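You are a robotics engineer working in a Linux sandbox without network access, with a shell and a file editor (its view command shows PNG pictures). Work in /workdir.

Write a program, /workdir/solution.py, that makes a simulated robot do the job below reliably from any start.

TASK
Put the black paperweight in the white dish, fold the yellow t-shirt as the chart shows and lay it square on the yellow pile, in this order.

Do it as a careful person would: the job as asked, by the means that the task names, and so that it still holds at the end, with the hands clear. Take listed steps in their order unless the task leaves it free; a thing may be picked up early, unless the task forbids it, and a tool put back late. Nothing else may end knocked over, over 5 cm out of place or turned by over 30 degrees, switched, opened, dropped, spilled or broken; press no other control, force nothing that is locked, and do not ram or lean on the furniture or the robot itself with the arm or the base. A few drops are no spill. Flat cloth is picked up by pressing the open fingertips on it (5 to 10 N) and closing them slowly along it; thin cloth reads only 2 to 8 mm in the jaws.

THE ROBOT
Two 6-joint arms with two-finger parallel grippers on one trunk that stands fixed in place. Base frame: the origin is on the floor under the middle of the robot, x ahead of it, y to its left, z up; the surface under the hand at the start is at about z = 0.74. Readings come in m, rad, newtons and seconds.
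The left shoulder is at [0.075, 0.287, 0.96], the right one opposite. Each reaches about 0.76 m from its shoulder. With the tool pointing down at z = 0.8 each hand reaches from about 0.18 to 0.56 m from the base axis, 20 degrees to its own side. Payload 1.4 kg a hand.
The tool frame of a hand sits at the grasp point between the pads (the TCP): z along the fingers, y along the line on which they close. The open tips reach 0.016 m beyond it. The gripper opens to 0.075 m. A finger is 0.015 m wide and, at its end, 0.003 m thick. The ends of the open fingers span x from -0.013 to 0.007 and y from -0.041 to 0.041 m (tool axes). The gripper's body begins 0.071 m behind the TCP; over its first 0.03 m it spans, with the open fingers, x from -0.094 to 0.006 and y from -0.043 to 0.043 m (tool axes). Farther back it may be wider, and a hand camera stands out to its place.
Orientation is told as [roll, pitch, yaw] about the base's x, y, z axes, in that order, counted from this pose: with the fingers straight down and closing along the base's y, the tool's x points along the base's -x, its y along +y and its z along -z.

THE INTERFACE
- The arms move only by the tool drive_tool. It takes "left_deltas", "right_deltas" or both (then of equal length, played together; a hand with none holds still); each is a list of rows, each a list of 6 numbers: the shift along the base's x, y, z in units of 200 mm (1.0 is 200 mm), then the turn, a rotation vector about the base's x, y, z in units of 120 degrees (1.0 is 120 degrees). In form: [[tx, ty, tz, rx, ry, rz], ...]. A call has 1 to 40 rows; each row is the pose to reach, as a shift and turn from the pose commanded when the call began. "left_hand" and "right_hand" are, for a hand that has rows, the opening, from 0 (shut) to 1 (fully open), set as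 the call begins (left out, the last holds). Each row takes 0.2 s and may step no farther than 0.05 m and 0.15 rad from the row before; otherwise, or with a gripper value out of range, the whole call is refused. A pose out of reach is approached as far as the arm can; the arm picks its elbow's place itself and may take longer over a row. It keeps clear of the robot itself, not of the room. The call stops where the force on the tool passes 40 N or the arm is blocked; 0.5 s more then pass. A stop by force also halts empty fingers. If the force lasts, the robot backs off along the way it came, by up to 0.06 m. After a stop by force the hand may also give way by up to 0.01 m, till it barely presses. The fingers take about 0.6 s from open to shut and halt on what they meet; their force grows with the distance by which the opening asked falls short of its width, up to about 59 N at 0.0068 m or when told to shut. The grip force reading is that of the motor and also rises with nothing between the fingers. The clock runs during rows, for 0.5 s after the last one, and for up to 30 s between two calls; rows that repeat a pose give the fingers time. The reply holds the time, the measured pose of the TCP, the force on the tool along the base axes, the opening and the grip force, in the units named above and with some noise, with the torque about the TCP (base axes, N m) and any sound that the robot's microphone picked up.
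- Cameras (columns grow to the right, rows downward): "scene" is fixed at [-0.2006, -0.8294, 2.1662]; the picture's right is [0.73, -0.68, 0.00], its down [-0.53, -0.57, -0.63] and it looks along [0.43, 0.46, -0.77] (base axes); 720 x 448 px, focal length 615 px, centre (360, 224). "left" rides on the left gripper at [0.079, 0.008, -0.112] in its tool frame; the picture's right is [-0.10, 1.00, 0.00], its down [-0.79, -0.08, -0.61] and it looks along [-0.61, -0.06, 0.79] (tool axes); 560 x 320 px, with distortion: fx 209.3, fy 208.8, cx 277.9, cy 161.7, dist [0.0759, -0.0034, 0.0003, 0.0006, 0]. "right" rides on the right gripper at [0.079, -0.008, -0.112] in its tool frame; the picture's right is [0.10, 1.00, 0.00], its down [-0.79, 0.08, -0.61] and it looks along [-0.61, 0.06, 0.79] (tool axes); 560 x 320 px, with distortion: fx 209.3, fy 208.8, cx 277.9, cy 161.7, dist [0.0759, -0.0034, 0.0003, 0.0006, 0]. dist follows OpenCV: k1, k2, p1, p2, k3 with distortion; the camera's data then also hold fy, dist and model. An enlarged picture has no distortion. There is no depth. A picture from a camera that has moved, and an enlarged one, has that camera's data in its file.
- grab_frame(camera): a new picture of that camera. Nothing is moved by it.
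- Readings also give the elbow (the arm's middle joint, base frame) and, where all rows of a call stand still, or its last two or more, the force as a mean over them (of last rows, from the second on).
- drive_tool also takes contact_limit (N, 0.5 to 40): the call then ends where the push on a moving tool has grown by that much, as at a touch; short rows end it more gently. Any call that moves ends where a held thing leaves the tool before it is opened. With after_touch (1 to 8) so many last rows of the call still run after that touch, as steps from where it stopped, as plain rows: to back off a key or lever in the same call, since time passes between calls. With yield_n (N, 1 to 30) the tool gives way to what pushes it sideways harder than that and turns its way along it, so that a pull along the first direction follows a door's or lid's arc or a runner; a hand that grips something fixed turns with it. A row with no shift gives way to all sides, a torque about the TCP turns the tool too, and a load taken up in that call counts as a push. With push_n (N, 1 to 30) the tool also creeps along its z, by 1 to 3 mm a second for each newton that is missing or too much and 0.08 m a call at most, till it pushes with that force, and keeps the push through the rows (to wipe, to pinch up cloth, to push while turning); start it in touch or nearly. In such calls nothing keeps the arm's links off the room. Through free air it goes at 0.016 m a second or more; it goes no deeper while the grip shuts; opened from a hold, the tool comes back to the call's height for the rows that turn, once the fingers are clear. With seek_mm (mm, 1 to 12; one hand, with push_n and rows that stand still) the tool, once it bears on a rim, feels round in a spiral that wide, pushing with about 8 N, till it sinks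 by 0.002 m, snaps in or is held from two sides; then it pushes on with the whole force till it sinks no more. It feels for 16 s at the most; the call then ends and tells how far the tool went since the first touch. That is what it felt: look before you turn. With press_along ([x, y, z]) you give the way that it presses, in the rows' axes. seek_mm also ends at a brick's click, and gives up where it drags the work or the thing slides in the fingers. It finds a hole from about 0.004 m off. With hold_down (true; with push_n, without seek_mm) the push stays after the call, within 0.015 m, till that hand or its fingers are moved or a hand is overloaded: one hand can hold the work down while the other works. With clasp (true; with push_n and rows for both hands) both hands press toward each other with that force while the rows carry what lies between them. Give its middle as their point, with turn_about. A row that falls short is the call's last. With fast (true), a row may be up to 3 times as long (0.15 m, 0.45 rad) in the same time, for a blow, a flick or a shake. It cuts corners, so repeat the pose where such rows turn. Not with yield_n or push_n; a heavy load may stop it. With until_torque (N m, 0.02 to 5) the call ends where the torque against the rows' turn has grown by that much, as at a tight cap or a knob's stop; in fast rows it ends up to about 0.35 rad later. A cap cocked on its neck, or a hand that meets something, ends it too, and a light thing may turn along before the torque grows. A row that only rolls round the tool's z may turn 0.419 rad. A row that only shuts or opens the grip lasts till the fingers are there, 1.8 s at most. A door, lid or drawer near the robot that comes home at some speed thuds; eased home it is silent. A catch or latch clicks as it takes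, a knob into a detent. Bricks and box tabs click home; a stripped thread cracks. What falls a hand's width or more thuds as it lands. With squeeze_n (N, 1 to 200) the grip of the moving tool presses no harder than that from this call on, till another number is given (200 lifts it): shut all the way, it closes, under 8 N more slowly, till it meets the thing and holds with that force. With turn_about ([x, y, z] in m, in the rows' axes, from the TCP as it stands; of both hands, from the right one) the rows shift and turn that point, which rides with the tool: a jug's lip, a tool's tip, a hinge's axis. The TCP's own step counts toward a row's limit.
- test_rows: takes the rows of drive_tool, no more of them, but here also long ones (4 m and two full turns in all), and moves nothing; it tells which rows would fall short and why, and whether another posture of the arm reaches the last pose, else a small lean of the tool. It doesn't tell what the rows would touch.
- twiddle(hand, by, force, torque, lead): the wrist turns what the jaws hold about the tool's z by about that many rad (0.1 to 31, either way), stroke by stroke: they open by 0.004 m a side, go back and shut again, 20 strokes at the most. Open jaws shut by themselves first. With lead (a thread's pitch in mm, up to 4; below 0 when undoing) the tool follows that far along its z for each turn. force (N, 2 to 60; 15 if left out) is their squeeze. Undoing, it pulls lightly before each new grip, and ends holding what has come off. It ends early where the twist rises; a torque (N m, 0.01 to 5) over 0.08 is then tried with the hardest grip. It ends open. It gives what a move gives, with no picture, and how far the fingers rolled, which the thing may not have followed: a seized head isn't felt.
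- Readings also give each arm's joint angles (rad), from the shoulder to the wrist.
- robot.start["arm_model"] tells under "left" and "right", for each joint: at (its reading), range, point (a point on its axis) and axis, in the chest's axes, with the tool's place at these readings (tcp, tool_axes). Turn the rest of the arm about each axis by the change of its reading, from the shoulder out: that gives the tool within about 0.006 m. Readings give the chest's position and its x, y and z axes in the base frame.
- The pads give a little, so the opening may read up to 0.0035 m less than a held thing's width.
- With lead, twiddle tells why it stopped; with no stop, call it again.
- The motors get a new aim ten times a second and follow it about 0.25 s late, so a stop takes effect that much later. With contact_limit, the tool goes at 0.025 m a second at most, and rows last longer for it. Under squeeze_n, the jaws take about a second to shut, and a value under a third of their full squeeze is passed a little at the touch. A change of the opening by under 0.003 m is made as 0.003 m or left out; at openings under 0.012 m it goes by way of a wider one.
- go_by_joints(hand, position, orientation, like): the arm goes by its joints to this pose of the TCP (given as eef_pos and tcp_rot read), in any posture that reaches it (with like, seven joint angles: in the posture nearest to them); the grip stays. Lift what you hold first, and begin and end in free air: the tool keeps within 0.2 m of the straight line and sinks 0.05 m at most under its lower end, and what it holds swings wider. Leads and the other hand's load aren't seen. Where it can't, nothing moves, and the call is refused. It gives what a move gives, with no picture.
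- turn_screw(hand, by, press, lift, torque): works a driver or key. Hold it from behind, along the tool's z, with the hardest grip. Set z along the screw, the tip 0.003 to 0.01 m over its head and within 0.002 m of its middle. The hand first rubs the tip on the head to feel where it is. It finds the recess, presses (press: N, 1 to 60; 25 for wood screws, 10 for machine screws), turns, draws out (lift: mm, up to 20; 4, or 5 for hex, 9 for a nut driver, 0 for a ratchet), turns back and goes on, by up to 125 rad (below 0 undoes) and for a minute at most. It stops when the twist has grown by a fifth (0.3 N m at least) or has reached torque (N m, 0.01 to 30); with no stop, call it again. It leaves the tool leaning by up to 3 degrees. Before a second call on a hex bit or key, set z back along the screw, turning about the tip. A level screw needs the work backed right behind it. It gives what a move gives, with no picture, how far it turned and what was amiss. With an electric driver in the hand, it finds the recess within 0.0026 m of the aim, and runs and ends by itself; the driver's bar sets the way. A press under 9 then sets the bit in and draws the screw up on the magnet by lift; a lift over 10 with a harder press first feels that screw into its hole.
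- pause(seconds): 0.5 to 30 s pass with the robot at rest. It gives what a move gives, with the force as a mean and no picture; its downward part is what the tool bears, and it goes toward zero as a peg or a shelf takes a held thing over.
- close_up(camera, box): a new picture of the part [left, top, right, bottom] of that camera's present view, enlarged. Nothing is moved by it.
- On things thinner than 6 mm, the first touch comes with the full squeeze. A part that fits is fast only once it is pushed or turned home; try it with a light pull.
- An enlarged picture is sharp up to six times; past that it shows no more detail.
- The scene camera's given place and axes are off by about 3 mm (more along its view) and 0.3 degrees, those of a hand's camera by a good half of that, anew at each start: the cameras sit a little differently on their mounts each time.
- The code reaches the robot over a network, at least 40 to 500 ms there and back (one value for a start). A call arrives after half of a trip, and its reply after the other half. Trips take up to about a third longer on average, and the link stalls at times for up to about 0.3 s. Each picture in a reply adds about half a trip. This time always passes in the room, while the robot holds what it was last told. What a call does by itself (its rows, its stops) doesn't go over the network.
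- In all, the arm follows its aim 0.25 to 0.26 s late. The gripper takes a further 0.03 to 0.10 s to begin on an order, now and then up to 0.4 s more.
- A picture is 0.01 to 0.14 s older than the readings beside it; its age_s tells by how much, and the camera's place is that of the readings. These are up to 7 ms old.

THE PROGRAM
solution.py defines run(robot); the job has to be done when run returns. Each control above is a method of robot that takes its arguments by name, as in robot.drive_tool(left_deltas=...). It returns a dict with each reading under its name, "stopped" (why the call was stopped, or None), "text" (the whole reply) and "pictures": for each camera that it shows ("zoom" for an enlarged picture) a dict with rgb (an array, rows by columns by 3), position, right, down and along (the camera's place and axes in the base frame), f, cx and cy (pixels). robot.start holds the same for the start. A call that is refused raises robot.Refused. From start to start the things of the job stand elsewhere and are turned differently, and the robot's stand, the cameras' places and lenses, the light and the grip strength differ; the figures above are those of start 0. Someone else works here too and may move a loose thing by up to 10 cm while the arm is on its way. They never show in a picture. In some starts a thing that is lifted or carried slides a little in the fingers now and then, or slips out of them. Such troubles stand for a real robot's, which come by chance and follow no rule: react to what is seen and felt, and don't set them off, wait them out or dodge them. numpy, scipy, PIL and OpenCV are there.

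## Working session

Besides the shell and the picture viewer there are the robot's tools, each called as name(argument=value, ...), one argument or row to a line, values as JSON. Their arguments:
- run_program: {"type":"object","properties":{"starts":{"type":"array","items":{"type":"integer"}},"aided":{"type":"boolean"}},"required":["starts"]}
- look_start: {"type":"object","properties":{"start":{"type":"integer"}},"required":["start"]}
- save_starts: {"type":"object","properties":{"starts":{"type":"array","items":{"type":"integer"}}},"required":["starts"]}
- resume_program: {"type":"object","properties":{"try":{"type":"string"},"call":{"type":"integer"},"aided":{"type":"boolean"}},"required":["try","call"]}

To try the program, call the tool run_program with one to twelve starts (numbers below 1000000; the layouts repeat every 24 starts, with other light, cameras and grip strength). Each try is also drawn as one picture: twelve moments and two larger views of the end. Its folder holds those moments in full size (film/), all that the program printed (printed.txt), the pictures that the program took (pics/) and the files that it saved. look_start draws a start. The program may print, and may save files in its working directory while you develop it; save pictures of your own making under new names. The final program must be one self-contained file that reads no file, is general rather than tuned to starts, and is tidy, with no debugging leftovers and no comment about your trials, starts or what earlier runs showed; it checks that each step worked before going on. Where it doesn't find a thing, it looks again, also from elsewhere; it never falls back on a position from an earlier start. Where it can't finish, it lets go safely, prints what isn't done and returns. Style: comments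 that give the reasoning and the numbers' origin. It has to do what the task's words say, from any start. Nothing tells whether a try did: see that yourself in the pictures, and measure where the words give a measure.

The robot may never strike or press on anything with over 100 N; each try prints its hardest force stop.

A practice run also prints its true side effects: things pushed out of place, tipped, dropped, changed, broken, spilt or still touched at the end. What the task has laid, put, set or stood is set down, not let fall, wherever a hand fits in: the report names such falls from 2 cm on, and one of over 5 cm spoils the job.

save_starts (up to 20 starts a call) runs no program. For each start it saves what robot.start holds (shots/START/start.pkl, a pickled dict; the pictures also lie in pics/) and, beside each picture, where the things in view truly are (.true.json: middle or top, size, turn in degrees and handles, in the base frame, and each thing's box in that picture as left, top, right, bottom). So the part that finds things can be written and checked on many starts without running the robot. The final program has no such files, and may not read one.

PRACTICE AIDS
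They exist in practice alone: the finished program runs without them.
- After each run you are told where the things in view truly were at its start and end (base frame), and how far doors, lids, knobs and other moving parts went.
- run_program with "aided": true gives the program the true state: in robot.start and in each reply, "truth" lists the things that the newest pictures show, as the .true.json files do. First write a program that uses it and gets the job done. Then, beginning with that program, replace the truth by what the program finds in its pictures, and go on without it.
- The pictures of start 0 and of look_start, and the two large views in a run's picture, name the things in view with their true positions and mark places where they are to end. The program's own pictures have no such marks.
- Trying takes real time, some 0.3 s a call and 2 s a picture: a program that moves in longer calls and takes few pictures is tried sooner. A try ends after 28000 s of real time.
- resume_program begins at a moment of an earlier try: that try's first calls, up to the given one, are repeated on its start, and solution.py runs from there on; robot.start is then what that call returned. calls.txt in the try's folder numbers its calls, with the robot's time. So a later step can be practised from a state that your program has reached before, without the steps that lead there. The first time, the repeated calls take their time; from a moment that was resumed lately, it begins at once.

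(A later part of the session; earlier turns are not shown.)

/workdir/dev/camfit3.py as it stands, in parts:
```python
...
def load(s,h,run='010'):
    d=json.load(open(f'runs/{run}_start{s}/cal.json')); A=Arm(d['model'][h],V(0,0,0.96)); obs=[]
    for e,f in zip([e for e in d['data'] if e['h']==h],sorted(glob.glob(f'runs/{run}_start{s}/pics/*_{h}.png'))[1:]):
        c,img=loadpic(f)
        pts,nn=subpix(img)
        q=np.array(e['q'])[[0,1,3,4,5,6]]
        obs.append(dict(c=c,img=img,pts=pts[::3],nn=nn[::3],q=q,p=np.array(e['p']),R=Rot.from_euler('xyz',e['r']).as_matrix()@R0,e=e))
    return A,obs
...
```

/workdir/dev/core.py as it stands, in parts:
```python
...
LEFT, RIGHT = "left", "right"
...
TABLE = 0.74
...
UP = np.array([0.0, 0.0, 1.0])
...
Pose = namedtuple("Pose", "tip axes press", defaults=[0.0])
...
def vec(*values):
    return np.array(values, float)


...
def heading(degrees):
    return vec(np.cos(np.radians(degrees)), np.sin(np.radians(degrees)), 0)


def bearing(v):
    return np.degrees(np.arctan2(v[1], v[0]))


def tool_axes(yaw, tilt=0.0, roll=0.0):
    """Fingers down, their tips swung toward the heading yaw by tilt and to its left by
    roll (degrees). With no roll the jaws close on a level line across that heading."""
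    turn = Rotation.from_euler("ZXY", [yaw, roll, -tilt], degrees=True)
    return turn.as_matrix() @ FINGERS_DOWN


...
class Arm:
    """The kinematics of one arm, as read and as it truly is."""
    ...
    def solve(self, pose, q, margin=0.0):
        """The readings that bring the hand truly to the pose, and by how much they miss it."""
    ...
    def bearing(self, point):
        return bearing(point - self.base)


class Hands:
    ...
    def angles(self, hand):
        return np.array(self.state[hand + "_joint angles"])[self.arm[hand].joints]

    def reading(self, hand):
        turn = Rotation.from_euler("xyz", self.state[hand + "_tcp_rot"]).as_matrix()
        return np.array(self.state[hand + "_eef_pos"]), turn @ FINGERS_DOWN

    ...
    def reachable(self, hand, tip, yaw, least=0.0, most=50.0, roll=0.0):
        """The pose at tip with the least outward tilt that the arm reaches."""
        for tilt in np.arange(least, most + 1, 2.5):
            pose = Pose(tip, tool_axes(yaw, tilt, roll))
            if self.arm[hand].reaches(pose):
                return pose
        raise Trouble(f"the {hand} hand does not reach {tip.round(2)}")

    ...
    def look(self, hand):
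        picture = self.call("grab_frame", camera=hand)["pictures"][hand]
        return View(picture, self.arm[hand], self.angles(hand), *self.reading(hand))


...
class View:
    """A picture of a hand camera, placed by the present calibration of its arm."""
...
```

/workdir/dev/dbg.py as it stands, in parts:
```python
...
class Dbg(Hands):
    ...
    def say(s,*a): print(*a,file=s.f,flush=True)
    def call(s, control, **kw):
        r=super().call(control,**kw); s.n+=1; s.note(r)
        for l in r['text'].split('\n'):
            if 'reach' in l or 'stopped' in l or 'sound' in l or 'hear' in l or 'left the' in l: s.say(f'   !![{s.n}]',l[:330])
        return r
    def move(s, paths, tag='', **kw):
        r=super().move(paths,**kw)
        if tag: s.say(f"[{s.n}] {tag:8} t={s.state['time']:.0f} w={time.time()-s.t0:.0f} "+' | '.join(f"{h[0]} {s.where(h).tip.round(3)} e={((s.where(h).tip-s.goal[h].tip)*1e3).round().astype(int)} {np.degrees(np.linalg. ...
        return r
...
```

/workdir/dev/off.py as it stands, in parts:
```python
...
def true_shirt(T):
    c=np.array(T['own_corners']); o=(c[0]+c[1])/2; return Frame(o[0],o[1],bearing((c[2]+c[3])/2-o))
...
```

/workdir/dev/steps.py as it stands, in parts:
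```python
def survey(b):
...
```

```bash
cd /workdir; for f in dbg steps find side4 side5 e19 late build off; do echo "#### $f"; cat dev/$f.py; done
```

```text
#### dbg

# ---- development helpers
import time, json
np.set_printoptions(precision=4, suppress=True, linewidth=190)
KEYS = __KEYS__
CAL = __CAL__
class Dbg(Hands):
    def __init__(s, robot):
        if CAL: robot.start.setdefault('arm_model',CAL['model']); robot.start.setdefault('chest position',[0,0,0.96])
        super().__init__(robot); s.n=0; s.pics=True; s.t0=time.time(); s.f=open('log.txt','w'); s.scene=robot.start.get('pictures',{}).get('scene'); s.tr={}; s.note(robot.start)
        p=np.r_[robot.start['left_eef_pos'],robot.start['right_eef_pos']]
        s.start=min(KEYS,key=lambda k:np.linalg.norm(p-KEYS[k]))
        if CAL:
            s.start=CAL['start']; s.scene=None
            for h in SIDE:
                s.arm[h].error=np.array(CAL['error'][h]); p=np.array(s.state[h+'_eef_pos']); r=list(s.state[h+'_tcp_rot'])
                s.start_from_reading(h)
                s.call('go_by_joints',hand=h,position=p.tolist(),orientation=r,like=list(s.state[h+'_joint angles']))
    def note(s,r):
        for o in r.get('truth',[]):
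            if o['name']=='folded yellow t-shirt' and o['centre'][2]<0.76: continue
            s.tr[o['name']]=o
    def say(s,*a): print(*a,file=s.f,flush=True)
    def call(s, control, **kw):
        r=super().call(control,**kw); s.n+=1; s.note(r)
        for l in r['text'].split('\n'):
            if 'reach' in l or 'stopped' in l or 'sound' in l or 'hear' in l or 'left the' in l: s.say(f'   !![{s.n}]',l[:330])
        return r
    def move(s, paths, tag='', **kw):
        r=super().move(paths,**kw)
        if tag: s.say(f"[{s.n}] {tag:8} t={s.state['time']:.0f} w={time.time()-s.t0:.0f} "+' | '.join(f"{h[0]} {s.where(h).tip.round(3)} e={((s.where(h).tip-s.goal[h].tip)*1e3).round().astype(int)} {np.degrees(np.linalg.norm(turn_between(s.where(h).axes,s.goal[h].axes))):.0f}d F={np.round(s.state[h+'_wrist_force']).astype(int)} o={s.opening(h)*1e3:.1f}" for h in paths))
        return r
    def zoom(s, p, half=0.15):
        if s.scene is None: s.scene = s.call('grab_frame',camera='scene')['pictures']['scene']
        c = s.scene
        d = np.array(p)-c['position']; z = d@c['along']
        u = c['cx']+c['f']*(d@c['right'])/z; v = c['cy']+c['f']*(d@c['down'])/z; w = c['f']*half/z
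        try: s.call('close_up', camera='scene', box=[int(max(0,u-w*1.6)), int(max(0,v-w)), int(min(720,u+w*1.6)), int(min(448,v+w))])
        except Exception as e: s.say('zoom',e)
    def tips(s,h,name=None):
        p=s.call('close_up',camera=h,box=[170,60,390,200])['pictures']['zoom']
        if name: s.save(name,p['rgb'])
    def save(s,name,rgb): cv2.imwrite(f'{s.n:03d}_{name}.png',np.clip(rgb,0,255).astype(np.uint8)[...,::-1])
    def true_shirt(s):
        c=np.array(s.tr['yellow t-shirt']['own_corners']); o=(c[0]+c[1])/2; return Frame(o[0],o[1],bearing((c[2]+c[3])/2-o))
    def top(s,name,views,F,u=(-0.05,0.5),v=(-0.28,0.28),z=0.005,marks=()):
        U,W=np.meshgrid(np.arange(u[1],u[0],-0.001),np.arange(v[1],v[0],-0.001),indexing='ij')
        P=F.origin+U[...,None]*F.u+W[...,None]*F.v+z*UP; out=[]
        for w in views:
            im=np.clip(sample(w.rgb,w.pixels(P)),0,255).astype(np.uint8)
            for m in marks: cv2.polylines(im,[np.array([((v[1]-b)*1e3,(u[1]-a)*1e3) for a,b in m]).round().astype(np.int32)],True,(255,0,0),1)
            out.append(im)
        s.save(name,np.hstack(out))
#### steps

def survey(b):
    b.move({LEFT:b.reachable(LEFT,vec(0.38,0.24,0.94),-75),RIGHT:b.reachable(RIGHT,vec(0.36,-0.14,0.94),80)},rest=1,tag='v1')
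    views=[b.look(h) for h in SIDE]
    S=rough_shirt(views[0]); T=b.true_shirt(); anchor=np.r_[T.origin[:2],T.yaw]
    S,n=calibrate(views,S,(0.06,0.04,0.02,0.01))
    e=lambda S:np.r_[(S.origin-T.origin)[:2]*1e3,S.yaw-T.yaw].round(1)
    for u,v,z,turn,tilt in ((0.27,0.19,0.87,-40,0),(0.12,0.15,0.9,30,-5),(0.09,0.16,0.83,-40,-10)):
        g={}
        for h,sg in SIDE.items():
            p=S(u,sg*v,z-TABLE); p[0]=max(p[0],0.27); g[h]=b.reachable(h,p,b.arm[h].bearing(p)+sg*turn,tilt)
        b.move(g,rest=1)
        views+=[b.look(h) for h in SIDE]
        S,n=calibrate(views,S,(0.025,0.01,0.005))
    b.say('shirt',e(S),n)
    S,n=calibrate(views,S,(0.01,0.005),anchor)
    json.dump(dict(model=b.robot.start['arm_model'],error={h:b.arm[h].error.tolist() for h in SIDE},S=[*S.origin[:2],S.yaw]),open('cal.json','w'))
    return S
def up(p,h): return Pose(p.tip+h*UP,p.axes)
def weight(b):
    W=np.array(b.tr['black paperweight']['centre']); D=np.array(b.tr['white dish']['centre'])
    put=b.reachable(RIGHT,vec(D[0],D[1],0.751),b.arm[RIGHT].bearing(D),least=5)
    tilt=np.degrees(np.arccos(-put.axes[2,2]))
    take=Pose(vec(W[0],W[1],0.787),tool_axes(b.arm[RIGHT].bearing(W),tilt))
    b.move({RIGHT:[up(take,0.08)]},opening=0.075); b.move({RIGHT:take},speed=0.1,tag='at w')
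    b.set_opening([RIGHT],0,squeeze_n=30,rest=2,tag='grip')
    b.move({RIGHT:[up(take,0.06),up(put,0.09),up(put,0.02)]},tag='carry'); b.move({RIGHT:Pose(put.tip,put.axes,3)},speed=0.05,rest=1,tag='put')
    b.set_opening([RIGHT],0.06); b.move({RIGHT:up(put,0.1)})
def state(b):
    t=b.tr['yellow t-shirt']; b.say({k:t[k] for k in ('own_corners','neck','top_z','corners') if k in t})
def reach(b,h,p,yaw,least,most=47):
    return touching(p,b.reachable(h,p,yaw,least,most).axes)
def pinch(b,g,opening,slide,force=6):
    hs=list(g)
    b.move({h:up(p,0.012) for h,p in g.items()},opening=opening,speed=0.12,tag='low')
    b.move({h:[p,Pose(p.tip,p.axes,force)] for h,p in g.items()},speed=0.06,tag='press')
    if b.pics:
        for h in hs: b.tips(h,'a'+h[0])
    b.move({h:Pose(p.tip+0.5*slide[h],p.axes,force) for h,p in g.items()},opening=opening/2,speed=0.05,squeeze_n=30)
    b.move({h:Pose(p.tip+slide[h],p.axes,force) for h,p in g.items()},opening=0,speed=0.05,rest=2,tag='pinch')
def back(p,d): return Pose(p.tip-d*p.axes[:,2],p.axes)
def level_grip(b,h,p,yaw):
    """least tilt that keeps the camera off the stand and reaches"""
    for tilt in np.r_[np.arange(0,47,2.5),np.arange(-2.5,-36,-2.5)]:
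        g=touching(p,tool_axes(yaw,tilt))
        if (g.tip+g.axes@vec(0.082,0,-0.128))[0]>0.178 and b.arm[h].reaches(g): return g
def air(b,h,p,yaw):
    return level_grip(b,h,p,yaw) or b.stretched(h,p,tool_axes(yaw))
def park(b,h):
    sg=SIDE[h]; b.move({h:[up(b.goal[h],max(0,0.86-b.goal[h].tip[2])),b.reachable(h,vec(0.33,sg*0.36,0.93),0)]},speed=0.3)
def stroke(b,h,S,sg,grip,inward,region,fold,land,tag):
    P=b.P; op=P['op']; m=vec(1,sg); turn=sg*np.degrees(np.arctan2(inward[0],-inward[1]))
    g=level_grip(b,h,S(*grip*m,0.001),S.yaw+turn)
    b.move({h:[up(b.goal[h],0.02),air(b,h,g.tip-0.09*g.axes[:,2]*[0.8 if g.axes[0,2]>0 else 0,0.8,1],S.yaw+turn)]},opening=0.075,rest=1,speed=0.25,tag='hover')
    view=b.look(h)
    A,n1=refit(FLAT_SHIRT,S,[view],region)
    b.say(tag,h,'refit',round(n1,2),(A(*grip*m)-S(*grip*m))[:2],round(A.yaw-S.yaw,1))
    if b.pics: b.top('hover',[view],S,marks=[S.local(np.array([A(*c) for c in FLAT_SHIRT.corners]))])
    g=air(b,h,A(*grip*m,0.001),A.yaw+turn)
    pinch(b,{h:g},op,{h:(A(*inward*m)-A.origin)*op/2})
    G=grip+inward*op/2; first=S.local(A(*G*m))*m; r=G[1]-fold; last=vec(G[0],G[1]-2*r+P['slack'])
    def pose(s,lift=0,on=0):
        w=first+s*(last-first)+on*inward*[-1,1]
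        z=0.001+lift+np.interp(s,[0,0.1,0.3,0.5,0.7,0.9,1],np.array([0,0.3,0.6,0.68,0.52,0.2,0])*r*P['arc']+np.array([0,0.4,0.8,1,1,1,1])*land)
        return air(b,h,S(*w*m,z),S.yaw+turn*(1-2*s))
    b.move({h:[pose(s) for s in (0,0.1,0.3,0.5,0.7,0.9,1)]},speed=0.12,tag='over')
    b.move({h:pose(1,on=P['on'])},opening=0.025,speed=0.06)
    b.move({h:pose(1,0.05,on=P['on'])})
    b.zoom(S(0.22,0),0.2)
    return A
def side(b,S,sg,fold=0.092):
    P=b.P; tip,low=vec(0.341,0.262),vec(0.249,0.205); t=unit(low-tip); n=vec(-t[1],t[0]); n*=-np.sign(n[1]); m=vec(1,sg)
    u=max(P['u'],0.195-S(0,sg*0.16)[0])
    stroke(b,LEFT,S,sg,vec(u,0.167-P['inside']),vec(0,-1),lambda u,v:(sg*v>0.03)&(u<0.2),P['hemfold'],0.008,'hem')
    for along in np.arange(P['along'],0.09,0.01):
        far=tip+along*t+P['inside']*n
        if level_grip(b,LEFT,S(*far*m,0.001),S.yaw+sg*32): break
    stroke(b,LEFT,S,sg,far,n,lambda u,v:(sg*v>0.172)|((sg*v>0)&(u>0.35)),fold,0.012+0.004*(sg>0),f'sleeve {along:.2f}')
def strip_views(b,S):
    views=[]
    for u in (0.3,0.1):
        p=S(u,0.04,0.21); p[0]=np.clip(p[0],0.3,0.5)
        b.move({LEFT:b.reachable(LEFT,p,-85)},opening=0.075,rest=1,speed=0.3,tag='view'); views.append(b.look(LEFT))
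    return views
def overview(b,S,name,marks=()):
    b.top(name,strip_views(b,S),S,marks=marks,v=(-0.16,0.16)); state(b)
#### find
def find_part(S,view,near,sg,angles,reach=0.14):
    points,normals,_=view.outline(*SHIRT_HEIGHTS); w=near(*FLAT_SHIRT.points.T); mp,mn=FLAT_SHIRT.points[w],FLAT_SHIRT.normals[w]; c=mp.mean(0); home=S(*c)[:2]; cands=[]
    for a in angles:
        F=Frame(0,0,S.yaw+sg*a); ax=np.array([F.u[:2],F.v[:2]]); seen,known=np.nonzero(normals[:,:2]@(mn[::2]@ax).T>0.97)
        pl=points[seen,:2]-(mp[::2][known]-c)@ax-home; e=np.arange(-reach,reach,0.006)
        votes,xs,ys=np.histogram2d(*pl.T,bins=(e,e)); votes=cv2.GaussianBlur(votes,(0,0),1); i,j=np.unravel_index(votes.argmax(),votes.shape)
        T=Frame(*(home+[xs[i]+0.003,ys[j]+0.003]-c@ax),F.yaw); cands.append(refit(FLAT_SHIRT,T,[view],near,gates=(0.012,0.006,0.004)))
    return max(cands,key=lambda c:c[1])
#### side4
CUFF_T=unit(vec(0.249,0.205)-vec(0.341,0.262)); CUFF_N=vec(-CUFF_T[1],CUFF_T[0]); CUFF_N*=-np.sign(CUFF_N[1]); CUFF_A=np.degrees(np.arctan2(CUFF_N[0],-CUFF_N[1]))
SS=(0.1,0.3,0.5,0.7,0.9,1)
def arc_z(s,r,land): return 0.001+np.interp(s,[0,0.1,0.3,0.5,0.7,0.9,1],np.array([0,0.3,0.6,0.68,0.52,0.2,0])*r+np.array([0,0.4,0.8,1,1,1,1])*land)
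def strip_view(b,S,name,sg=0,u=0.2):
    p=S(u,0.0+0.1*sg,0.2); p[0]=min(p[0],0.46)
    b.move({LEFT:b.stretched(LEFT,p,tool_axes(-90,-12))},opening=0.075,rest=1,speed=0.3); w=b.look(LEFT)
    b.top(name,[w],S,marks=[[(0,0.09),(0.43,0.09),(0.43,-0.09),(0,-0.09)]],u=(-0.03,0.47),v=(-0.14+0.1*sg,0.14+0.1*sg)); return w
def leant(p,toward,tilt): return Pose(p.tip,lean(toward,tilt)@p.axes)
def seam_grip(b,h,S,sg,P):
    for u in np.arange(P['u'],0.3,0.005):
        g=level_grip(b,h,S(u,sg*(0.167-P['inside']),0.001),S.yaw)
        if g and g.tip[0]>P['xmin']: return u,g
def take_sleeve(b,S,A,sg,P):
    m=vec(1,sg); h=LEFT; op=P['op']
    for along in np.arange(P['along'],0.09,0.01):
        grip=vec(0.341,0.262)+along*CUFF_T+P['inside']*CUFF_N; g=level_grip(b,h,A(*grip*m,0.001),A.yaw+sg*CUFF_A)
        if g: break
    b.move({h:[up(b.goal[h],0.01),back(up(g,0.03),0.07),back(g,0.04)]},opening=op,tag='hover')
    pinch(b,{h:g},op,{h:(A(*CUFF_N*m)-A.origin)*op/2})
    G=grip+CUFF_N*op/2; first=S.local(A(*G*m))*m; r=G[1]-P['fold']; last=vec(G[0]+P['end'],G[1]-2*r+P['slack']); land=0.012+0.004*(sg>0)
    def pose(s,lift=0,on=0):
        w=first+s*(last-first)+on*CUFF_N*[-1,1]
        return air(b,h,S(*w*m,lift+arc_z(s,r*P['sarc'],land)),(A.yaw+sg*CUFF_A)*(1-s)+s*(S.yaw-sg*CUFF_A))
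    return pose
def release(b,h,pose,P):
    b.move({h:pose(1,on=P['on'])},opening=0.025,speed=0.06)
    b.move({h:pose(1,0.05,on=P['on'])})
def take_seam(b,h,S,sg,P):
    op=P['op']; u,g=seam_grip(b,h,S,sg,P); b.say('seam u',u,'tilt',np.degrees(np.arccos(-g.axes[2,2])).round())
    b.move({h:[up(b.goal[h],0.01),air(b,h,g.tip+[0.02,0,0.08],S.yaw)]},opening=op,speed=0.25)
    pinch(b,{h:g},op,{h:-sg*S.v*op/2})
    v=0.167-P['inside']-op/2; r=v-P['fold']; W=2*r-P['slack']
    def pose(s,lift=0,on=0):
        return air(b,h,S(u+P['bump']*np.sin(np.pi*s)+s*P['F'],sg*(v-s*W-on),lift+arc_z(s,r*P['arc'],0.010)),S.yaw)
    return pose
def both(b,S,sg,P):
    b.move({LEFT:b.reachable(LEFT,vec(0.42,0.3,0.9),0)},speed=0.3)
    c=take_seam(b,RIGHT,S,sg,P); L=lambda p:leant(p,90,P['lean'])
    b.move({RIGHT:L(c(0.03,0.004))},tag='lean')
    s=take_sleeve(b,S,S,sg,P)
    b.move({LEFT:[s(t) for t in SS],RIGHT:[L(c(t)) for t in SS]},speed=0.12,tag='over')
    release(b,LEFT,s,P); b.move({LEFT:b.reachable(LEFT,vec(0.42,0.3,0.9),0)},speed=0.3)
    b.move({RIGHT:c(1)},tag='upright'); release(b,RIGHT,c,P)
    b.move({RIGHT:b.reachable(RIGHT,vec(0.33,-0.25,0.92),0)},speed=0.3)
def held(b,S,sg,P):
    b.move({RIGHT:b.reachable(RIGHT,vec(0.33,-0.3,0.92),20)},speed=0.3)
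    c=take_seam(b,LEFT,S,sg,P)
    b.move({LEFT:[c(t) for t in SS]},speed=0.12,tag='over'); release(b,LEFT,c,P)
    strip_view(b,S,'a',sg)
    p=S(*vec(0.25,0.22*sg),0.14); d=p-b.arm[LEFT].base; r=np.linalg.norm(d[:2]); p[:2]-=d[:2]/r*max(0,r-0.5)
    b.move({LEFT:[b.reachable(LEFT,p,b.arm[LEFT].bearing(p))]},opening=0.075,rest=1,speed=0.3)
    A,n1=find_part(S,b.look(LEFT),lambda u,v:(sg*v>0.19),sg,range(-10,60,7)); b.say('sleeve',n1,(A(0.31,sg*0.23)-S(0.31,sg*0.23))[:2],A.yaw-S.yaw)
    if P['hold']:
        p=S(max(0.03,0.232-S.origin[0]),sg*0.05,0.004); g=b.stretched(RIGHT,p,tool_axes(90,35)); g=touching(g.tip,g.axes)
        b.move({RIGHT:[up(g,0.08),up(g,0.02)]},opening=0.02,speed=0.25)
        b.move({RIGHT:[g,Pose(g.tip,g.axes,6)]},speed=0.06,tag='hold')
    s=take_sleeve(b,S,A,sg,P)
    b.move({LEFT:[s(t) for t in SS]},speed=0.12,tag='over'); release(b,LEFT,s,P)
    if P['hold']: b.move({RIGHT:[up(g,0.05),b.reachable(RIGHT,vec(0.33,-0.25,0.92),20)]},speed=0.25)
#### side5
def whole_view(b,S,v=0.03):
    p=S(0.21,v,0.2); p[0]=min(p[0],0.46)
    b.move({LEFT:b.stretched(LEFT,p,tool_axes(-90,-12))},opening=0.075,rest=1,speed=0.3); return b.look(LEFT)
def tstate(b,S,tag):
    t=b.tr['yellow t-shirt']; b.say('   T',tag,(S.local(np.array(t['own_corners']+[t['neck']]))*1e3).round().astype(int).tolist(),t['top_z'])
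def profile(w,S,us=(0.02,0.06,0.1,0.15,0.2,0.25,0.3,0.35,0.4)):
    p,n,_=w.outline(TABLE+0.003,TABLE+0.006); L=S.local(p); N=S.local(S.origin+n); out=[]
    for sg in (1,-1):
        r=[]
        for u in us:
            k=(abs(L[:,0]-u)<0.01)&(sg*N[:,1]>0.7)&(sg*L[:,1]>0.03)&(sg*L[:,1]<0.16); r.append(np.median(L[k,1])*1e3 if k.any() else np.nan)
        out.append(r)
    return np.array(out)
def draw(b,name,w,S,sg=0): b.top(name,[w],S,marks=[[(0,0.091),(0.43,0.091),(0.43,-0.091),(0,-0.091)]],u=(-0.03,0.47),v=(-0.14+0.1*sg,0.14+0.1*sg))
def body_part(sg):
    return (lambda u,v:v>-0.06) if sg<0 else (lambda u,v:(abs(v)<0.075)&(u>0.4))
def fold_side(b,S,sg,P):
    S0=S
    c=take_seam(b,LEFT,S,sg,dict(P,fold=P['cfold']))
    b.move({LEFT:[c(t) for t in SS]},speed=0.12,tag='over'); release(b,LEFT,c,P)
    w=whole_view(b,S,0.03+0.04*(sg>0)); tstate(b,S0,'corner'); draw(b,'a',w,S,0.5*sg)
    C,n=refit(FLAT_SHIRT,S,[w],lambda u,v:(sg*v<0.075)&(v>-0.075)&(u>0.38)); neck=C(0.434,0)
    b.say('collar',(S.local(neck)-[0.434,0])*1e3,round(C.yaw-S.yaw,1),round(n,2))
    B=Frame(*(S.origin+S.v*S.local(neck)[1]*P['follow'])[:2],S.yaw)
    p=S(*vec(0.22,0.21*sg),0.14); d=p-b.arm[LEFT].base; r=np.linalg.norm(d[:2]); p[:2]-=d[:2]/r*max(0,r-0.5)
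    b.move({LEFT:[b.reachable(LEFT,p,b.arm[LEFT].bearing(p))]},opening=0.075,rest=1,speed=0.3)
    A,n1=find_part(S,b.look(LEFT),lambda u,v:(sg*v>0.19),sg,range(-10,40,7)); b.say('sleeve',round(n1,2),(S.local(A(0.31,sg*0.23))-[0.31,sg*0.23])*1e3,round(A.yaw-S.yaw,1))
    s=take_sleeve(b,B,A,sg,P)
    b.move({LEFT:[s(t) for t in SS]},speed=0.12,tag='over'); release(b,LEFT,s,P)
    if sg<0:
        w=whole_view(b,S); S,n=refit(FLAT_SHIRT,S,[w,whole_view(b,S,0.17)],lambda u,v:v>-0.04); b.say('S',S0.local(S.origin)*1e3,round(S.yaw-S0.yaw,1),round(n,2))
    else:
        w=whole_view(b,S,0.04); C,n=refit(FLAT_SHIRT,S,[w],lambda u,v:(abs(v)<0.07)&(u>0.4)); neck=C(0.434,0)
        pr=profile(w,S); mid=pr.mean(0); k=~np.isnan(mid); a=np.polyfit(np.array((0.02,0.06,0.1,0.15,0.2,0.25,0.3,0.35,0.4))[k],mid[k]/1e3,1)
        F=Frame(0,0,S.yaw+np.degrees(a[0])); S=Frame(*(neck-0.434*F.u)[:2],F.yaw)
    tstate(b,S0,'sleeve'); draw(b,'b',w,S); pr=profile(w,S); b.say('PROFILE',sg,pr[1].round(),*((pr[0].round(),(pr[0]-pr[1]).round()) if sg>0 else ()))
    return S
def measure(b,S,sg,S0):
    if sg<0:
        w=whole_view(b,S); S,n=refit(FLAT_SHIRT,S,[w,whole_view(b,S,0.17)],lambda u,v:v>-0.04); b.say('S',S0.local(S.origin)*1e3,round(S.yaw-S0.yaw,1),round(n,2))
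    else:
        w=whole_view(b,S,0.04); C,n=refit(FLAT_SHIRT,S,[w],lambda u,v:(abs(v)<0.07)&(u>0.4)); neck=C(0.434,0)
        pr=profile(w,S); mid=pr.mean(0); k=~np.isnan(mid); a=np.polyfit(np.array((0.02,0.06,0.1,0.15,0.2,0.25,0.3,0.35,0.4))[k],mid[k]/1e3,1) if k.sum()>2 else [0]
        F=Frame(0,0,S.yaw+np.degrees(a[0])); S=Frame(*(neck-0.434*F.u)[:2],F.yaw)
    tstate(b,S0,'sleeve'); draw(b,'b',w,S); pr=profile(w,S); b.say('PROFILE',sg,pr[int(sg<0)].round(),*(((pr[0]-pr[1]).round(),) if sg>0 else ()))
    return S
def sleeve_only(b,S,sg,P):
    p=S(*vec(0.22,0.21*sg),0.14); d=p-b.arm[LEFT].base; r=np.linalg.norm(d[:2]); p[:2]-=d[:2]/r*max(0,r-0.5)
    b.move({LEFT:[b.reachable(LEFT,p,b.arm[LEFT].bearing(p))]},opening=0.075,rest=1,speed=0.3)
    w=b.look(LEFT); A,n1=refit(FLAT_SHIRT,S,[w],lambda u,v:(sg*v>0.172)|((sg*v>0)&(u>0.35)))
    d=S.local(A(0.31,sg*0.23))-[0.31,sg*0.23]; b.say('sleeve',round(n1,2),(d*1e3).round(),round(A.yaw-S.yaw,1))
    if np.linalg.norm(d)>0.015: S=b.true_shirt(); b.say('moved')
    s=take_sleeve(b,S,A,sg,P)
    b.move({LEFT:[s(t) for t in SS]},speed=P['speed'],tag='over'); release(b,LEFT,s,P)
    return measure(b,S,sg,S)
#### e19

def run(robot):
    b=Dbg(robot); b.pics=False
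    P=dict(op=0.03,along=0.035,inside=0.016,slack=0.005,sarc=0.7,on=0.035,end=0.015,fold=0.091,speed=0.12)
    P.update({24:{},3:dict(sarc=0.5),6:dict(sarc=0.3),9:dict(sarc=0.5,end=0.005),1:dict(sarc=0.7,end=0.005),5:dict(sarc=0.5,along=0.02),
      27:dict(sarc=0.7,along=0.02),30:dict(sarc=0.5,end=0.025),33:dict(sarc=0.3,end=0.005),4:dict(sarc=0.15,end=0.01),29:dict(sarc=0.5,speed=0.06),2:dict(sarc=0.5,speed=0.22)}.get(b.start,{}))
    S=survey(b); S=b.true_shirt(); b.move({RIGHT:b.reachable(RIGHT,vec(0.3,-0.42,0.95),-20)},speed=0.3)
    for sg in (-1,1): S=sleeve_only(b,S,sg,P)
#### late

def tshirt(b):
    b.call('grab_frame',camera='scene'); return b.tr['yellow t-shirt']
def side_grip(b,h,p,yaw,tilt):
    return b.stretched(h,p,tool_axes(yaw,tilt))
def hem_fold(b,hands,spread,height=0.21):
    t=tshirt(b); c=np.array(t['own_corners']); N=np.array(t['neck']); H=(c[0]+c[1])/2
    S=Frame(H[0],H[1],bearing(N-H)); op=0.032; b.say('strip',S.origin,S.yaw,np.linalg.norm((N-H)[:2]))
    def pose(h,F,u,z):
        p=F(u,SIDE[h]*spread,z); return side_grip(b,h,p,F.yaw-SIDE[h]*90,35 if spread else 0)
    g={h:touching(S(0.016,SIDE[h]*spread,0.003),pose(h,S,0.016,0.003).axes) for h in hands}
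    b.move({h:up(p,0.07) for h,p in g.items()},opening=op,tag='hover')
    pinch(b,g,op,{h:S.u*op/2 for h in hands})
    L=Frame(0.25,S.origin[1]-0.11,S.yaw+15)
    b.move({h:[pose(h,S,0.03,0.03),pose(h,Frame(0.26,S.origin[1]-0.09,S.yaw+10),0,0.12),pose(h,L,0,height)] for h in hands},speed=0.12,tag='lifted')
    b.zoom(S(0.15,0,0.08),0.22)
    t=tshirt(b); N=np.array(t['neck']); b.say('neck',N)
    E=Frame(N[0],N[1],bearing(N-L.origin))
    b.move({h:[pose(h,E,-0.21,0.2),pose(h,E,-0.13,0.125)] for h in hands},speed=0.12,tag='mid')
    b.zoom(S(0.15,0,0.08),0.22)
    b.move({h:[pose(h,E,-0.07,0.06),pose(h,E,-0.035,0.028)] for h in hands},speed=0.1,tag='end')
    b.move({h:pose(h,E,0.0,0.026) for h in hands},opening=0.025,speed=0.06)
    b.move({h:pose(h,E,0.0,0.09) for h in hands})
    b.zoom(E(-0.1,0),0.17); state(b)
    return E
def watch(b,p):
    q=vec(np.clip(p[0],0.3,0.48),max(p[1]+0.27,0.05),0.9)
    b.move({LEFT:b.reachable(LEFT,q,bearing(p-q),25)},opening=0.075,speed=0.3)
def snap(b,name,p=None,h=LEFT,half=0.17):
    p=b.aim_at if p is None else p
    tip,tool=b.where(h)[:2]; c=tip+tool@vec(0.082,0.008*SIDE[h],-0.128); d=tool.T@(p-c); sg=SIDE[h]
    R=np.array([[-0.10*sg,1,0],[-0.79,-0.08*sg,-0.61],[-0.61,-0.06*sg,0.79]]); d=R@d; u,v,w=278+209*d[0]/d[2],162+209*d[1]/d[2],209*half/d[2]
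    b.save(name,b.call('close_up',camera=h,box=[int(max(0,u-w)),int(max(0,v-w*4/7)),int(min(560,u+w)),int(min(320,v+w*4/7))])['pictures']['zoom']['rgb'][::-1,::-1])
def side_cam(b,Q):
    b.aim_at=Q(0,0,0.07); b.move({LEFT:b.reachable(LEFT,Q(0.0,0.26,0.012),-92,44)},opening=0.075,speed=0.3)
def turn_over(b,E):
    t=tshirt(b); N=np.array(t['neck']); E=Frame(N[0],N[1],E.yaw); op=0.04
    pile=b.tr['folded yellow t-shirt']; C=np.array(pile['centre']); Q=Frame(C[0],C[1],pile['yaw']+90); b.say(pile)
    b.move({LEFT:b.reachable(LEFT,vec(0.35,0.4,0.92),-30)},speed=0.3)
    g=b.stretched(RIGHT,E(-0.014,0,0.002),tool_axes(E.yaw+90)); g=touching(g.tip,g.axes); b.say('reach',b.arm[RIGHT].reaches(g),np.degrees(np.arccos(-g.axes[2,2])))
    b.move({RIGHT:up(g,0.07)},opening=op,tag='hover')
    b.move({RIGHT:up(g,0.03)})
    pinch(b,{RIGHT:g},op,{RIGHT:-E.u*op/2})
    def pose(p,yaw): return side_grip(b,RIGHT,p,yaw,0)
    b.move({RIGHT:[pose(E(-0.05,0,0.06),E.yaw+90),pose(E(-0.13,0,0.17),E.yaw+90),pose(E(-0.18,-0.05,0.25),E.yaw+90)]},speed=0.12,tag='hang')
    b.zoom(E(-0.15,0,0.12),0.2); snap(b,'hang')
    T=0.042
    b.move({RIGHT:[pose((E(-0.18,-0.05,0.27)+Q(-0.1,0,0.27))/2,0),pose(Q(-0.10,0,T+0.225),Q.yaw-90)]},speed=0.2,rest=2,tag='turned')
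    watch(b,C); b.zoom(Q(0,0,0.15),0.22); snap(b,'turned')
    b.move({RIGHT:[pose(Q(-0.10,0,T+0.19),Q.yaw-90),pose(Q(-0.02,0,T+0.12),Q.yaw-90)]},speed=0.1,tag='mid')
    b.zoom(Q(0,0,0.1),0.2); snap(b,'mid')
    b.move({RIGHT:[pose(Q(0.05,0,T+0.06),Q.yaw-90),pose(Q(0.085,0,T+0.022),Q.yaw-90)]},speed=0.1,tag='end')
    snap(b,'end')
    b.move({RIGHT:pose(Q(0.12,0,T+0.02),Q.yaw-90)},opening=0.03,speed=0.06)
    b.move({RIGHT:pose(Q(0.125,0,T+0.1),Q.yaw-90)}); snap(b,'free')
    b.move({RIGHT:b.reachable(RIGHT,Q(0.0,0,0.25),0)},opening=0.075,rest=1)
    b.top('pile',[b.look(RIGHT)],Q,u=(-0.18,0.18),v=(-0.16,0.16),z=0.055,marks=[[(-.1145,-.0945),(-.1145,.0945),(.1145,.0945),(.1145,-.0945)]]); b.zoom(Q(0,0,0.05),0.15); state(b)
def package_frame(b):
    t=tshirt(b); c=np.array(t['corners']); N=np.array(t['neck']); d=np.linalg.norm((c-N)[:,:2],axis=1); o=np.argsort(d)
    near=c[o[2:]].mean(0); far=c[o[:2]].mean(0); return Frame(near[0],near[1],bearing(far-near))
def pile_frame(b):
    pile=b.tr['folded yellow t-shirt']; C=np.array(pile['centre']); return Frame(C[0],C[1],pile['yaw']+90)
def final_look(b,Q):
    b.move({RIGHT:b.reachable(RIGHT,Q(-0.03,0,0.22),0)},opening=0.075,rest=1)
    b.top('pile',[b.look(RIGHT)],Q,u=(-0.18,0.18),v=(-0.16,0.16),z=0.065,marks=[[(-.1145,-.0945),(-.1145,.0945),(.1145,.0945),(.1145,-.0945)]])
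    b.move({RIGHT:b.reachable(RIGHT,vec(0.4,0.02,0.9),30),LEFT:b.reachable(LEFT,vec(0.35,0.35,0.92),-30)},speed=0.3); b.zoom(Q(0,0,0.05),0.12); state(b)
def turn_fold(b,op=0.045,centre=0.016,roll=0,force=6):
    F=package_frame(b); Q=pile_frame(b); b.say('F',F.origin,F.yaw,'Q',Q.origin,Q.yaw)
    b.move({LEFT:b.reachable(LEFT,vec(0.35,0.4,0.92),-30),RIGHT:b.stretched(RIGHT,F(centre,0,0.1),tool_axes(F.yaw+90))},speed=0.3,opening=op)
    g=b.stretched(RIGHT,F(centre,0,0.003),tool_axes(F.yaw+90))
    b.move({RIGHT:up(g,0.04)})
    pinch(b,{RIGHT:g},op,{RIGHT:F.u*op/2},force)
    def pose(p,yaw,roll=0): return b.stretched(RIGHT,p,tool_axes(yaw,0,roll))
    b.move({RIGHT:[pose(F(0.06,0,0.06),F.yaw+90),pose(F(0.1,0,0.16),F.yaw+90),pose(F(0.12,-0.03,0.27),F.yaw+90)]},speed=0.12,tag='hang')
    b.zoom(F(0.1,0,0.15),0.2)
    T=0.042
    b.move({RIGHT:[pose((F(0.12,-0.03,0.29)+Q(0.15,0,0.29))/2,0),pose(Q(0.19,0,T+0.23),Q.yaw-90)]},speed=0.2,rest=2,tag='turned')
    side_cam(b,Q)
    b.move({RIGHT:[pose(Q(0.19,0,T+0.19),Q.yaw-90),pose(Q(0.11,0,T+0.18),Q.yaw-90)]},speed=0.1,tag='mid'); snap(b,'a')
    b.move({RIGHT:[pose(Q(0.04,0,T+0.155),Q.yaw-90)]},speed=0.1,tag='mid'); snap(b,'b')
    b.move({RIGHT:[pose(Q(-0.02,0,T+0.115),Q.yaw-90)]},speed=0.1,tag='mid')
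    b.zoom(Q(0,0,0.1),0.2); snap(b,'c')
    b.move({RIGHT:[pose(Q(-0.07,0,T+0.065),Q.yaw-90,-roll/2),pose(Q(-0.095,0,T+0.028),Q.yaw-90,-roll)]},speed=0.1,tag='end')
    snap(b,'end')
    b.move({RIGHT:pose(Q(-0.11,0,T+0.023),Q.yaw-90,-roll)},opening=0.04,speed=0.06)
    b.move({RIGHT:pose(Q(-0.11,0,T+0.1),Q.yaw-90,-roll)}); snap(b,'free')
    final_look(b,Q)
#### build
import sys,glob,pickle,os,json
K={}
for d in glob.glob('/workdir/shots/*/start.pkl'):
    st=pickle.load(open(d,'rb')); K[int(d.split('/')[-2])]=list(st['left_eef_pos'])+list(st['right_eef_pos'])
names=[a for a in sys.argv[1:] if not a.startswith('@')]; cal=[a[1:] for a in sys.argv[1:] if a.startswith('@')]
C=dict(json.load(open(f'/workdir/runs/{cal[0]}/cal.json')),start=int(cal[0].split('start')[1])) if cal else None
s=''.join(open(f'/workdir/dev/{n}.py').read() for n in names).replace('__KEYS__',repr(K)).replace('__CAL__',repr(C))
compile(s,'solution.py','exec'); open('/workdir/solution.py','w').write(s)
#### off
import sys,json,glob,pickle,time
sys.path.insert(0,'/workdir/dev')
from core import *
np.set_printoptions(precision=4, suppress=True, linewidth=170)
def truth(s,name):
    for c in ('scene','left','right'):
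        r=[o for o in json.load(open(f'/workdir/shots/{s}/pics/000_{c}.true.json'))['things'] if o['name']==name]
        if r: return max(r,key=lambda o:o.get('centre',[0,0,0])[2])
def true_shirt(T):
    c=np.array(T['own_corners']); o=(c[0]+c[1])/2; return Frame(o[0],o[1],bearing((c[2]+c[3])/2-o))
def loadpic(f):
    c={k:(np.array(v) if isinstance(v,list) else v) for k,v in json.load(open(f[:-4]+'.json')).items()}; c['rgb']=cv2.imread(f)[...,::-1].copy(); return c
def views010(s):
    d=json.load(open(f'/workdir/runs/010_start{s}/cal.json')); V={}
    for h in SIDE:
        A=Arm(h,d['model'][h],vec(0,0,0.96)); V[h]=[]
        for e,f in zip([e for e in d['data'] if e['h']==h],sorted(glob.glob(f'/workdir/runs/010_start{s}/pics/*_{h}.png'))[1:]):
            V[h].append(View(loadpic(f),A,np.array(e['q'])[A.joints],np.array(e['p']),Rotation.from_euler('xyz',e['r']).as_matrix()@FINGERS_DOWN))
    return V
def run_arms(d):
    c=json.load(open(f'{d}/cal.json')); A={h:Arm(h,c['model'][h],vec(0,0,0.96)) for h in SIDE}; return A,c
def view_from(d,f,h=None):
    """rebuild a View of a saved picture of run d"""
    h=h or f[:-4].split('_')[-1]; s=int(d.split('start')[-1]); A,c=run_arms(d); arm=A[h]
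    p0=loadpic(f'{d}/pics/000_{h}.png'); pic=loadpic(f)
    tcp0,tool0,_=arm.read_pose(arm.zero); R=lambda p:np.c_[p['right'],p['down'],p['along']]
    tool=Rotation.from_matrix(R(pic)@(tool0.T@R(p0)).T).as_matrix(); tcp=pic['position']-tool@tool0.T@(p0['position']-tcp0)
    q,m=arm.solve(Pose(tcp+tool@TIP,tool),arm.mid); arm.error=np.array(c['error'][h])
    return View(pic,arm,q,tcp,tool),Frame(*c['S'])
def show_edges(w,F,shape=None,u=(-0.05,0.5),v=(-0.32,0.32),z=0.003,heights=SHIRT_HEIGHTS,extra=()):
    U,W=np.meshgrid(np.arange(u[1],u[0],-0.001),np.arange(v[1],v[0],-0.001),indexing='ij')
    im=np.clip(sample(w.rgb,w.pixels(F.origin+U[...,None]*F.u+W[...,None]*F.v+z*UP)),0,255).astype(np.uint8)[...,::-1].copy()
    px=lambda L:np.c_[(v[1]-L[:,1])*1e3,(u[1]-L[:,0])*1e3].round().astype(np.int32)
    if shape is not None: cv2.polylines(im,[px(shape.corners)],True,(0,0,255),1)
    for G in extra: cv2.polylines(im,[px(F.local(np.array([G(*c) for c in shape.corners])))],True,(0,160,0),1)
    p,n,_=w.outline(*heights)
    for a,b_ in zip(px(F.local(p)),px(F.local(p+0.006*n))): cv2.line(im,tuple(map(int,a)),tuple(map(int,b_)),(255,0,0),1)
    return im
```

```bash
cd /workdir; cat /tmp/t.py; cat dev/grid.py dev/sh.py; ls runs | tail -40; ls runs/028_start5 runs/028_start5/pics
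```

```text
import sys; sys.path.insert(0,'/workdir/dev')
from off import *
def fit1(w,S,near=lambda u,v:u>-1):
    e0=w.arm.error.copy(); x=np.zeros(6)
    for gate in (0.06,0.04,0.02,0.01,0.005):
        w.arm.error=e0+np.r_[x,np.zeros(6)]; w.arm.error[6:9]+=w.arm.mid_jacobian@x
        p,n,px=w.outline(*SHIRT_HEIGHTS); good,k=FLAT_SHIRT.match(S,p,n,gate+2*px); good&=near(*FLAT_SHIRT.points[k].T)
        def f(x):
            e=e0+np.r_[x,np.zeros(6)]; e[6:9]+=w.arm.mid_jacobian@x
            off=((S.local(w.on_plane(w.edge_rays[good],p[good,2],e))-FLAT_SHIRT.points[k[good]])*FLAT_SHIRT.normals[k[good]]).sum(1)
            return np.r_[off/(4*np.hypot(px[good],0.001))/(1+(3*off/gate)**2)**0.25,x/np.radians([0.5,0.5,0.5,3,3,3])]
        x=least_squares(f,x,x_scale=0.01,max_nfev=5).x
    w.arm.error=e0; return np.degrees(x).round(1),good.sum()
if __name__=='__main__':
  for s in (1,5,29,24,3,2,4):
    d=f'/workdir/runs/028_start{s}'; fs=sorted(glob.glob(d+'/pics/*_left.png'))[1:6]
    for f in fs:
        w,S=view_from(d,f); print(s,f[-12:-9],'age',json.load(open(f[:-4]+'.json')).get('age_s'),'tilt',np.degrees(np.arccos(-w.arm.true_pose(w.angles)[1][2,2])).round(),'q',w.angles.round(2),*fit1(w,S))
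    print('   err',np.degrees(w.arm.error[:6]).round(1),(w.arm.error[6:]*1e3).round(1))
import sys,glob,cv2,numpy as np,os
# usage: grid.py run 'pattern' height [starts...]  : one row per start
run,pat,H=sys.argv[1],sys.argv[2].split(','),int(sys.argv[3]); W=1900
ds=[f'/workdir/runs/{run}_start{s}' for s in sys.argv[4:]] or sorted(glob.glob(f'/workdir/runs/{run}_*'))
ims=[]
for d in ds:
    for f in sorted(sum((glob.glob(d+'/'+p) for p in pat),[])):
        im=cv2.imread(f); s=H/im.shape[0]; im=cv2.resize(im,None,fx=s,fy=s,interpolation=cv2.INTER_AREA)[:H]
        t=d.split('start')[-1]+':'+os.path.basename(f)[:-4]
        cv2.putText(im,t,(3,14),0,0.5,(255,255,255),3);cv2.putText(im,t,(3,14),0,0.5,(0,0,200),1); ims.append(im)
rows=[];cur=[]
for im in ims:
    if sum(i.shape[1] for i in cur)+im.shape[1]>W: rows.append(cur);cur=[]
    cur.append(im)
rows.append(cur); w=max(sum(i.shape[1] for i in r) for r in rows); out=np.zeros((H*len(rows),w,3),np.uint8)
for k,r in enumerate(rows):
    x=0
    for im in r: out[k*H:k*H+im.shape[0],x:x+im.shape[1]]=im; x+=im.shape[1]
cv2.imwrite('/tmp/sheet.png',out); print(out.shape,len(ims))
import cv2,glob,numpy as np,sys
# usage: sh.py rundir height pat1,pat2 [slice]
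d='/workdir/runs/'+sys.argv[1]; H=int(sys.argv[2]); fs=sum((sorted(glob.glob(d+'/'+p)) for p in sys.argv[3].split(',')),[])
if len(sys.argv)>4: fs=eval('fs['+sys.argv[4]+']')
rows=[[]]
for f in fs:
    im=cv2.imread(f); im=cv2.resize(im,(im.shape[1]*H//im.shape[0],H),interpolation=cv2.INTER_AREA if H<im.shape[0] else cv2.INTER_CUBIC)
    cv2.putText(im,f.split('/')[-1][:-4],(3,14),0,0.5,(0,0,220),1)
    if sum(i.shape[1] for i in rows[-1])+im.shape[1]>1700: rows.append([])
    rows[-1].append(im)
rows=[np.hstack(r) for r in rows]; w=max(r.shape[1] for r in rows)
cv2.imwrite('/tmp/sheet.png',np.vstack([np.pad(r,((0,0),(0,w-r.shape[1]),(0,0))) for r in rows]))
025_start30
025_start35
025_start6
025_start9
026_start0
026_start1
026_start24
026_start27
026_start29
026_start3
026_start30
026_start33
026_start34
026_start5
026_start6
026_start9
027_start1
027_start2
027_start24
027_start27
027_start29
027_start3
027_start30
027_start33
027_start4
027_start5
027_start6
027_start9
028_start1
028_start2
028_start24
028_start27
028_start29
028_start3
028_start30
028_start33
028_start4
028_start5
028_start6
028_start9
runs/028_start5:
027_b.png
039_b.png
cal.json
calls.txt
film
film.png
log.txt
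pics
printed.txt
solution.py

runs/028_start5/pics:
000_left.json
000_left.png
000_right.json
000_right.png
000_scene.json
000_scene.png
002_left.json
002_left.png
003_right.json
003_right.png
006_left.json
006_left.png
007_right.json
007_right.png
009_left.json
009_left.png
010_right.json
010_right.png
013_left.json
013_left.png
014_right.json
014_right.png
018_left.json
018_left.png
031_left.json
031_left.png
033_left.json
033_left.png
036_left.json
036_left.png
049_left.json
049_left.png
```

```bash
cd /workdir; python3 - <<'E'
import re
s=open('dev/dbg.py').read()
s=s.replace("    def zoom(s, p, half=0.15):","""    def look(s,h):
        pic=s.call('grab_frame',camera=h)['pictures'][h]; a=(pic,s.angles(h),*s.reading(h))
        pickle.dump(dict(pic={k:(np.array(v) if hasattr(v,'shape') else v) for k,v in dict(pic).items()},q=a[1],tcp=a[2],tool=a[3],h=h,error=s.arm[h].error,truth=dict(s.tr),model=s.robot.start['arm_model'][h]),open(f'{s.n:03d}_{h}.pkl','wb'))
        return View(pic,s.arm[h],*a[1:])
    def zoom(s, p, half=0.15):""").replace("import time, json","import time, json, pickle")
open('dev/dbg.py','w').write(s)
s=open('dev/off.py').read()
s+='''
def load_view(f):
    d=pickle.load(open(f,'rb')); A=Arm(d['h'],d['model'],vec(0,0,0.96)); A.error=d['error'].copy(); w=View(d['pic'],A,d['q'],d['tcp'],d['tool']); w.truth=d['truth']; w.read=d['tcp'],d['tool']; return w
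'''
open('dev/off.py','w').write(s)
E
cat > dev/e20.py <<'E'

def run(robot):
    b=Dbg(robot); b.pics=False
    S=survey(b); S=b.true_shirt(); b.move({RIGHT:b.reachable(RIGHT,vec(0.3,-0.42,0.95),-20)},speed=0.3)
    A=b.arm[LEFT]; a=A.bearing(S(0.22,-0.05))
    for z,tilt in ((0.14,0),(0.05,25)):
        for q3 in (1.4,1.0,0.8,0.7,0.62,0.56,0.5,0.46):
            rs=np.arange(0.25,0.7,0.002); qs=[]
            for r in rs:
                q,m=A.solve(Pose(A.base+r*heading(a)+(TABLE+z)*UP,tool_axes(a,tilt)),A.mid); qs.append(q[2] if m<1e-3 else 9)
            r=rs[np.argmin(abs(np.array(qs)-q3))]
            b.move({LEFT:Pose(A.base+r*heading(a)+(TABLE+z)*UP,tool_axes(a,tilt))},rest=2,tag=f'{r:.3f}'); b.look(LEFT); b.say(b.angles(LEFT),b.aim[LEFT])
E
python3 dev/build.py core dbg steps e20
```

```text
(no output)
```

run_program(
  starts=[1,5],
  aided=true,
)

```text
start 1: the program ran to its end; ended at 53 s after 45 calls; force stops 0; side effects: none; picture: runs/029_start1/film.png
truly, at the start (base frame, m): black paperweight middle [0.3, -0.251, 0.794], turned -91.0 degrees; tee dish top [0.535, -0.192, 0.744], turned -72.0 degrees; yellow t-shirt middle [0.426, 0.14, 0.742], its own corners (two of the hem, then the upper outer ends) [[0.195, -0.027, 0.742], [0.195, 0.306, 0.742], [0.541, 0.392, 0.743], [0.541, -0.113, 0.743]], the middle of its top edge [0.629, 0.14, 0.742], 100% lying open; folded yellow t-shirt middle [0.318, -0.255, 0.771], turned -90.0 degrees; folded yellow t-shirt middle [0.316, -0.252, 0.75], turned -92.0 degrees; white dish middle [0.535, -0.192, 0.748], turned -72.0 degrees
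truly, at the end (base frame, m): black paperweight middle [0.3, -0.251, 0.794], turned -91.0 degrees; tee dish top [0.535, -0.192, 0.744], turned -72.0 degrees; yellow t-shirt middle [0.426, 0.14, 0.742], its own corners (two of the hem, then the upper outer ends) [[0.195, -0.027, 0.742], [0.195, 0.306, 0.742], [0.541, 0.392, 0.743], [0.541, -0.113, 0.743]], the middle of its top edge [0.629, 0.14, 0.742], 100% lying open; white dish middle [0.535, -0.192, 0.748], turned -72.0 degrees; folded yellow t-shirt middle [0.318, -0.255, 0.771], turned -90.0 degrees; folding chart middle [0.723, -0.218, 0.873], turned -89.0 degrees; folded yellow t-shirt middle [0.316, -0.252, 0.75], turned -92.0 degrees; tote lid middle [0.445, -0.725, 0.886], turned 180.0 degrees; storage tote middle [0.445, -0.725, 0.737], turned 180.0 degrees

start 5: the program ran to its end; ended at 54 s after 45 calls; force stops 0; side effects: none; picture: runs/029_start5/film.png
truly, at the start (base frame, m): black paperweight middle [0.389, -0.257, 0.794], turned -89.0 degrees; tee dish top [0.652, -0.187, 0.744], turned -100.0 degrees; yellow t-shirt middle [0.512, 0.146, 0.742], its own corners (two of the hem, then the upper outer ends) [[0.28, -0.02, 0.742], [0.281, 0.313, 0.742], [0.628, 0.398, 0.743], [0.626, -0.107, 0.743]], the middle of its top edge [0.715, 0.145, 0.742], 100% lying open; folded yellow t-shirt middle [0.407, -0.259, 0.771], turned -88.0 degrees; folded yellow t-shirt middle [0.405, -0.255, 0.75], turned -90.0 degrees
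truly, at the end (base frame, m): black paperweight middle [0.389, -0.257, 0.794], turned -89.0 degrees; tee dish top [0.652, -0.187, 0.744], turned -100.0 degrees; yellow t-shirt middle [0.512, 0.146, 0.742], its own corners (two of the hem, then the upper outer ends) [[0.28, -0.02, 0.742], [0.281, 0.313, 0.742], [0.628, 0.398, 0.743], [0.626, -0.107, 0.743]], the middle of its top edge [0.715, 0.145, 0.742], 100% lying open; white dish middle [0.652, -0.187, 0.748], turned -100.0 degrees; folded yellow t-shirt middle [0.407, -0.259, 0.771], turned -88.0 degrees; folded yellow t-shirt middle [0.405, -0.255, 0.75], turned -90.0 degrees; folding chart middle [0.836, -0.196, 0.873], turned -92.0 degrees; tote lid middle [0.545, -0.725, 0.886], turned 180.0 degrees
```

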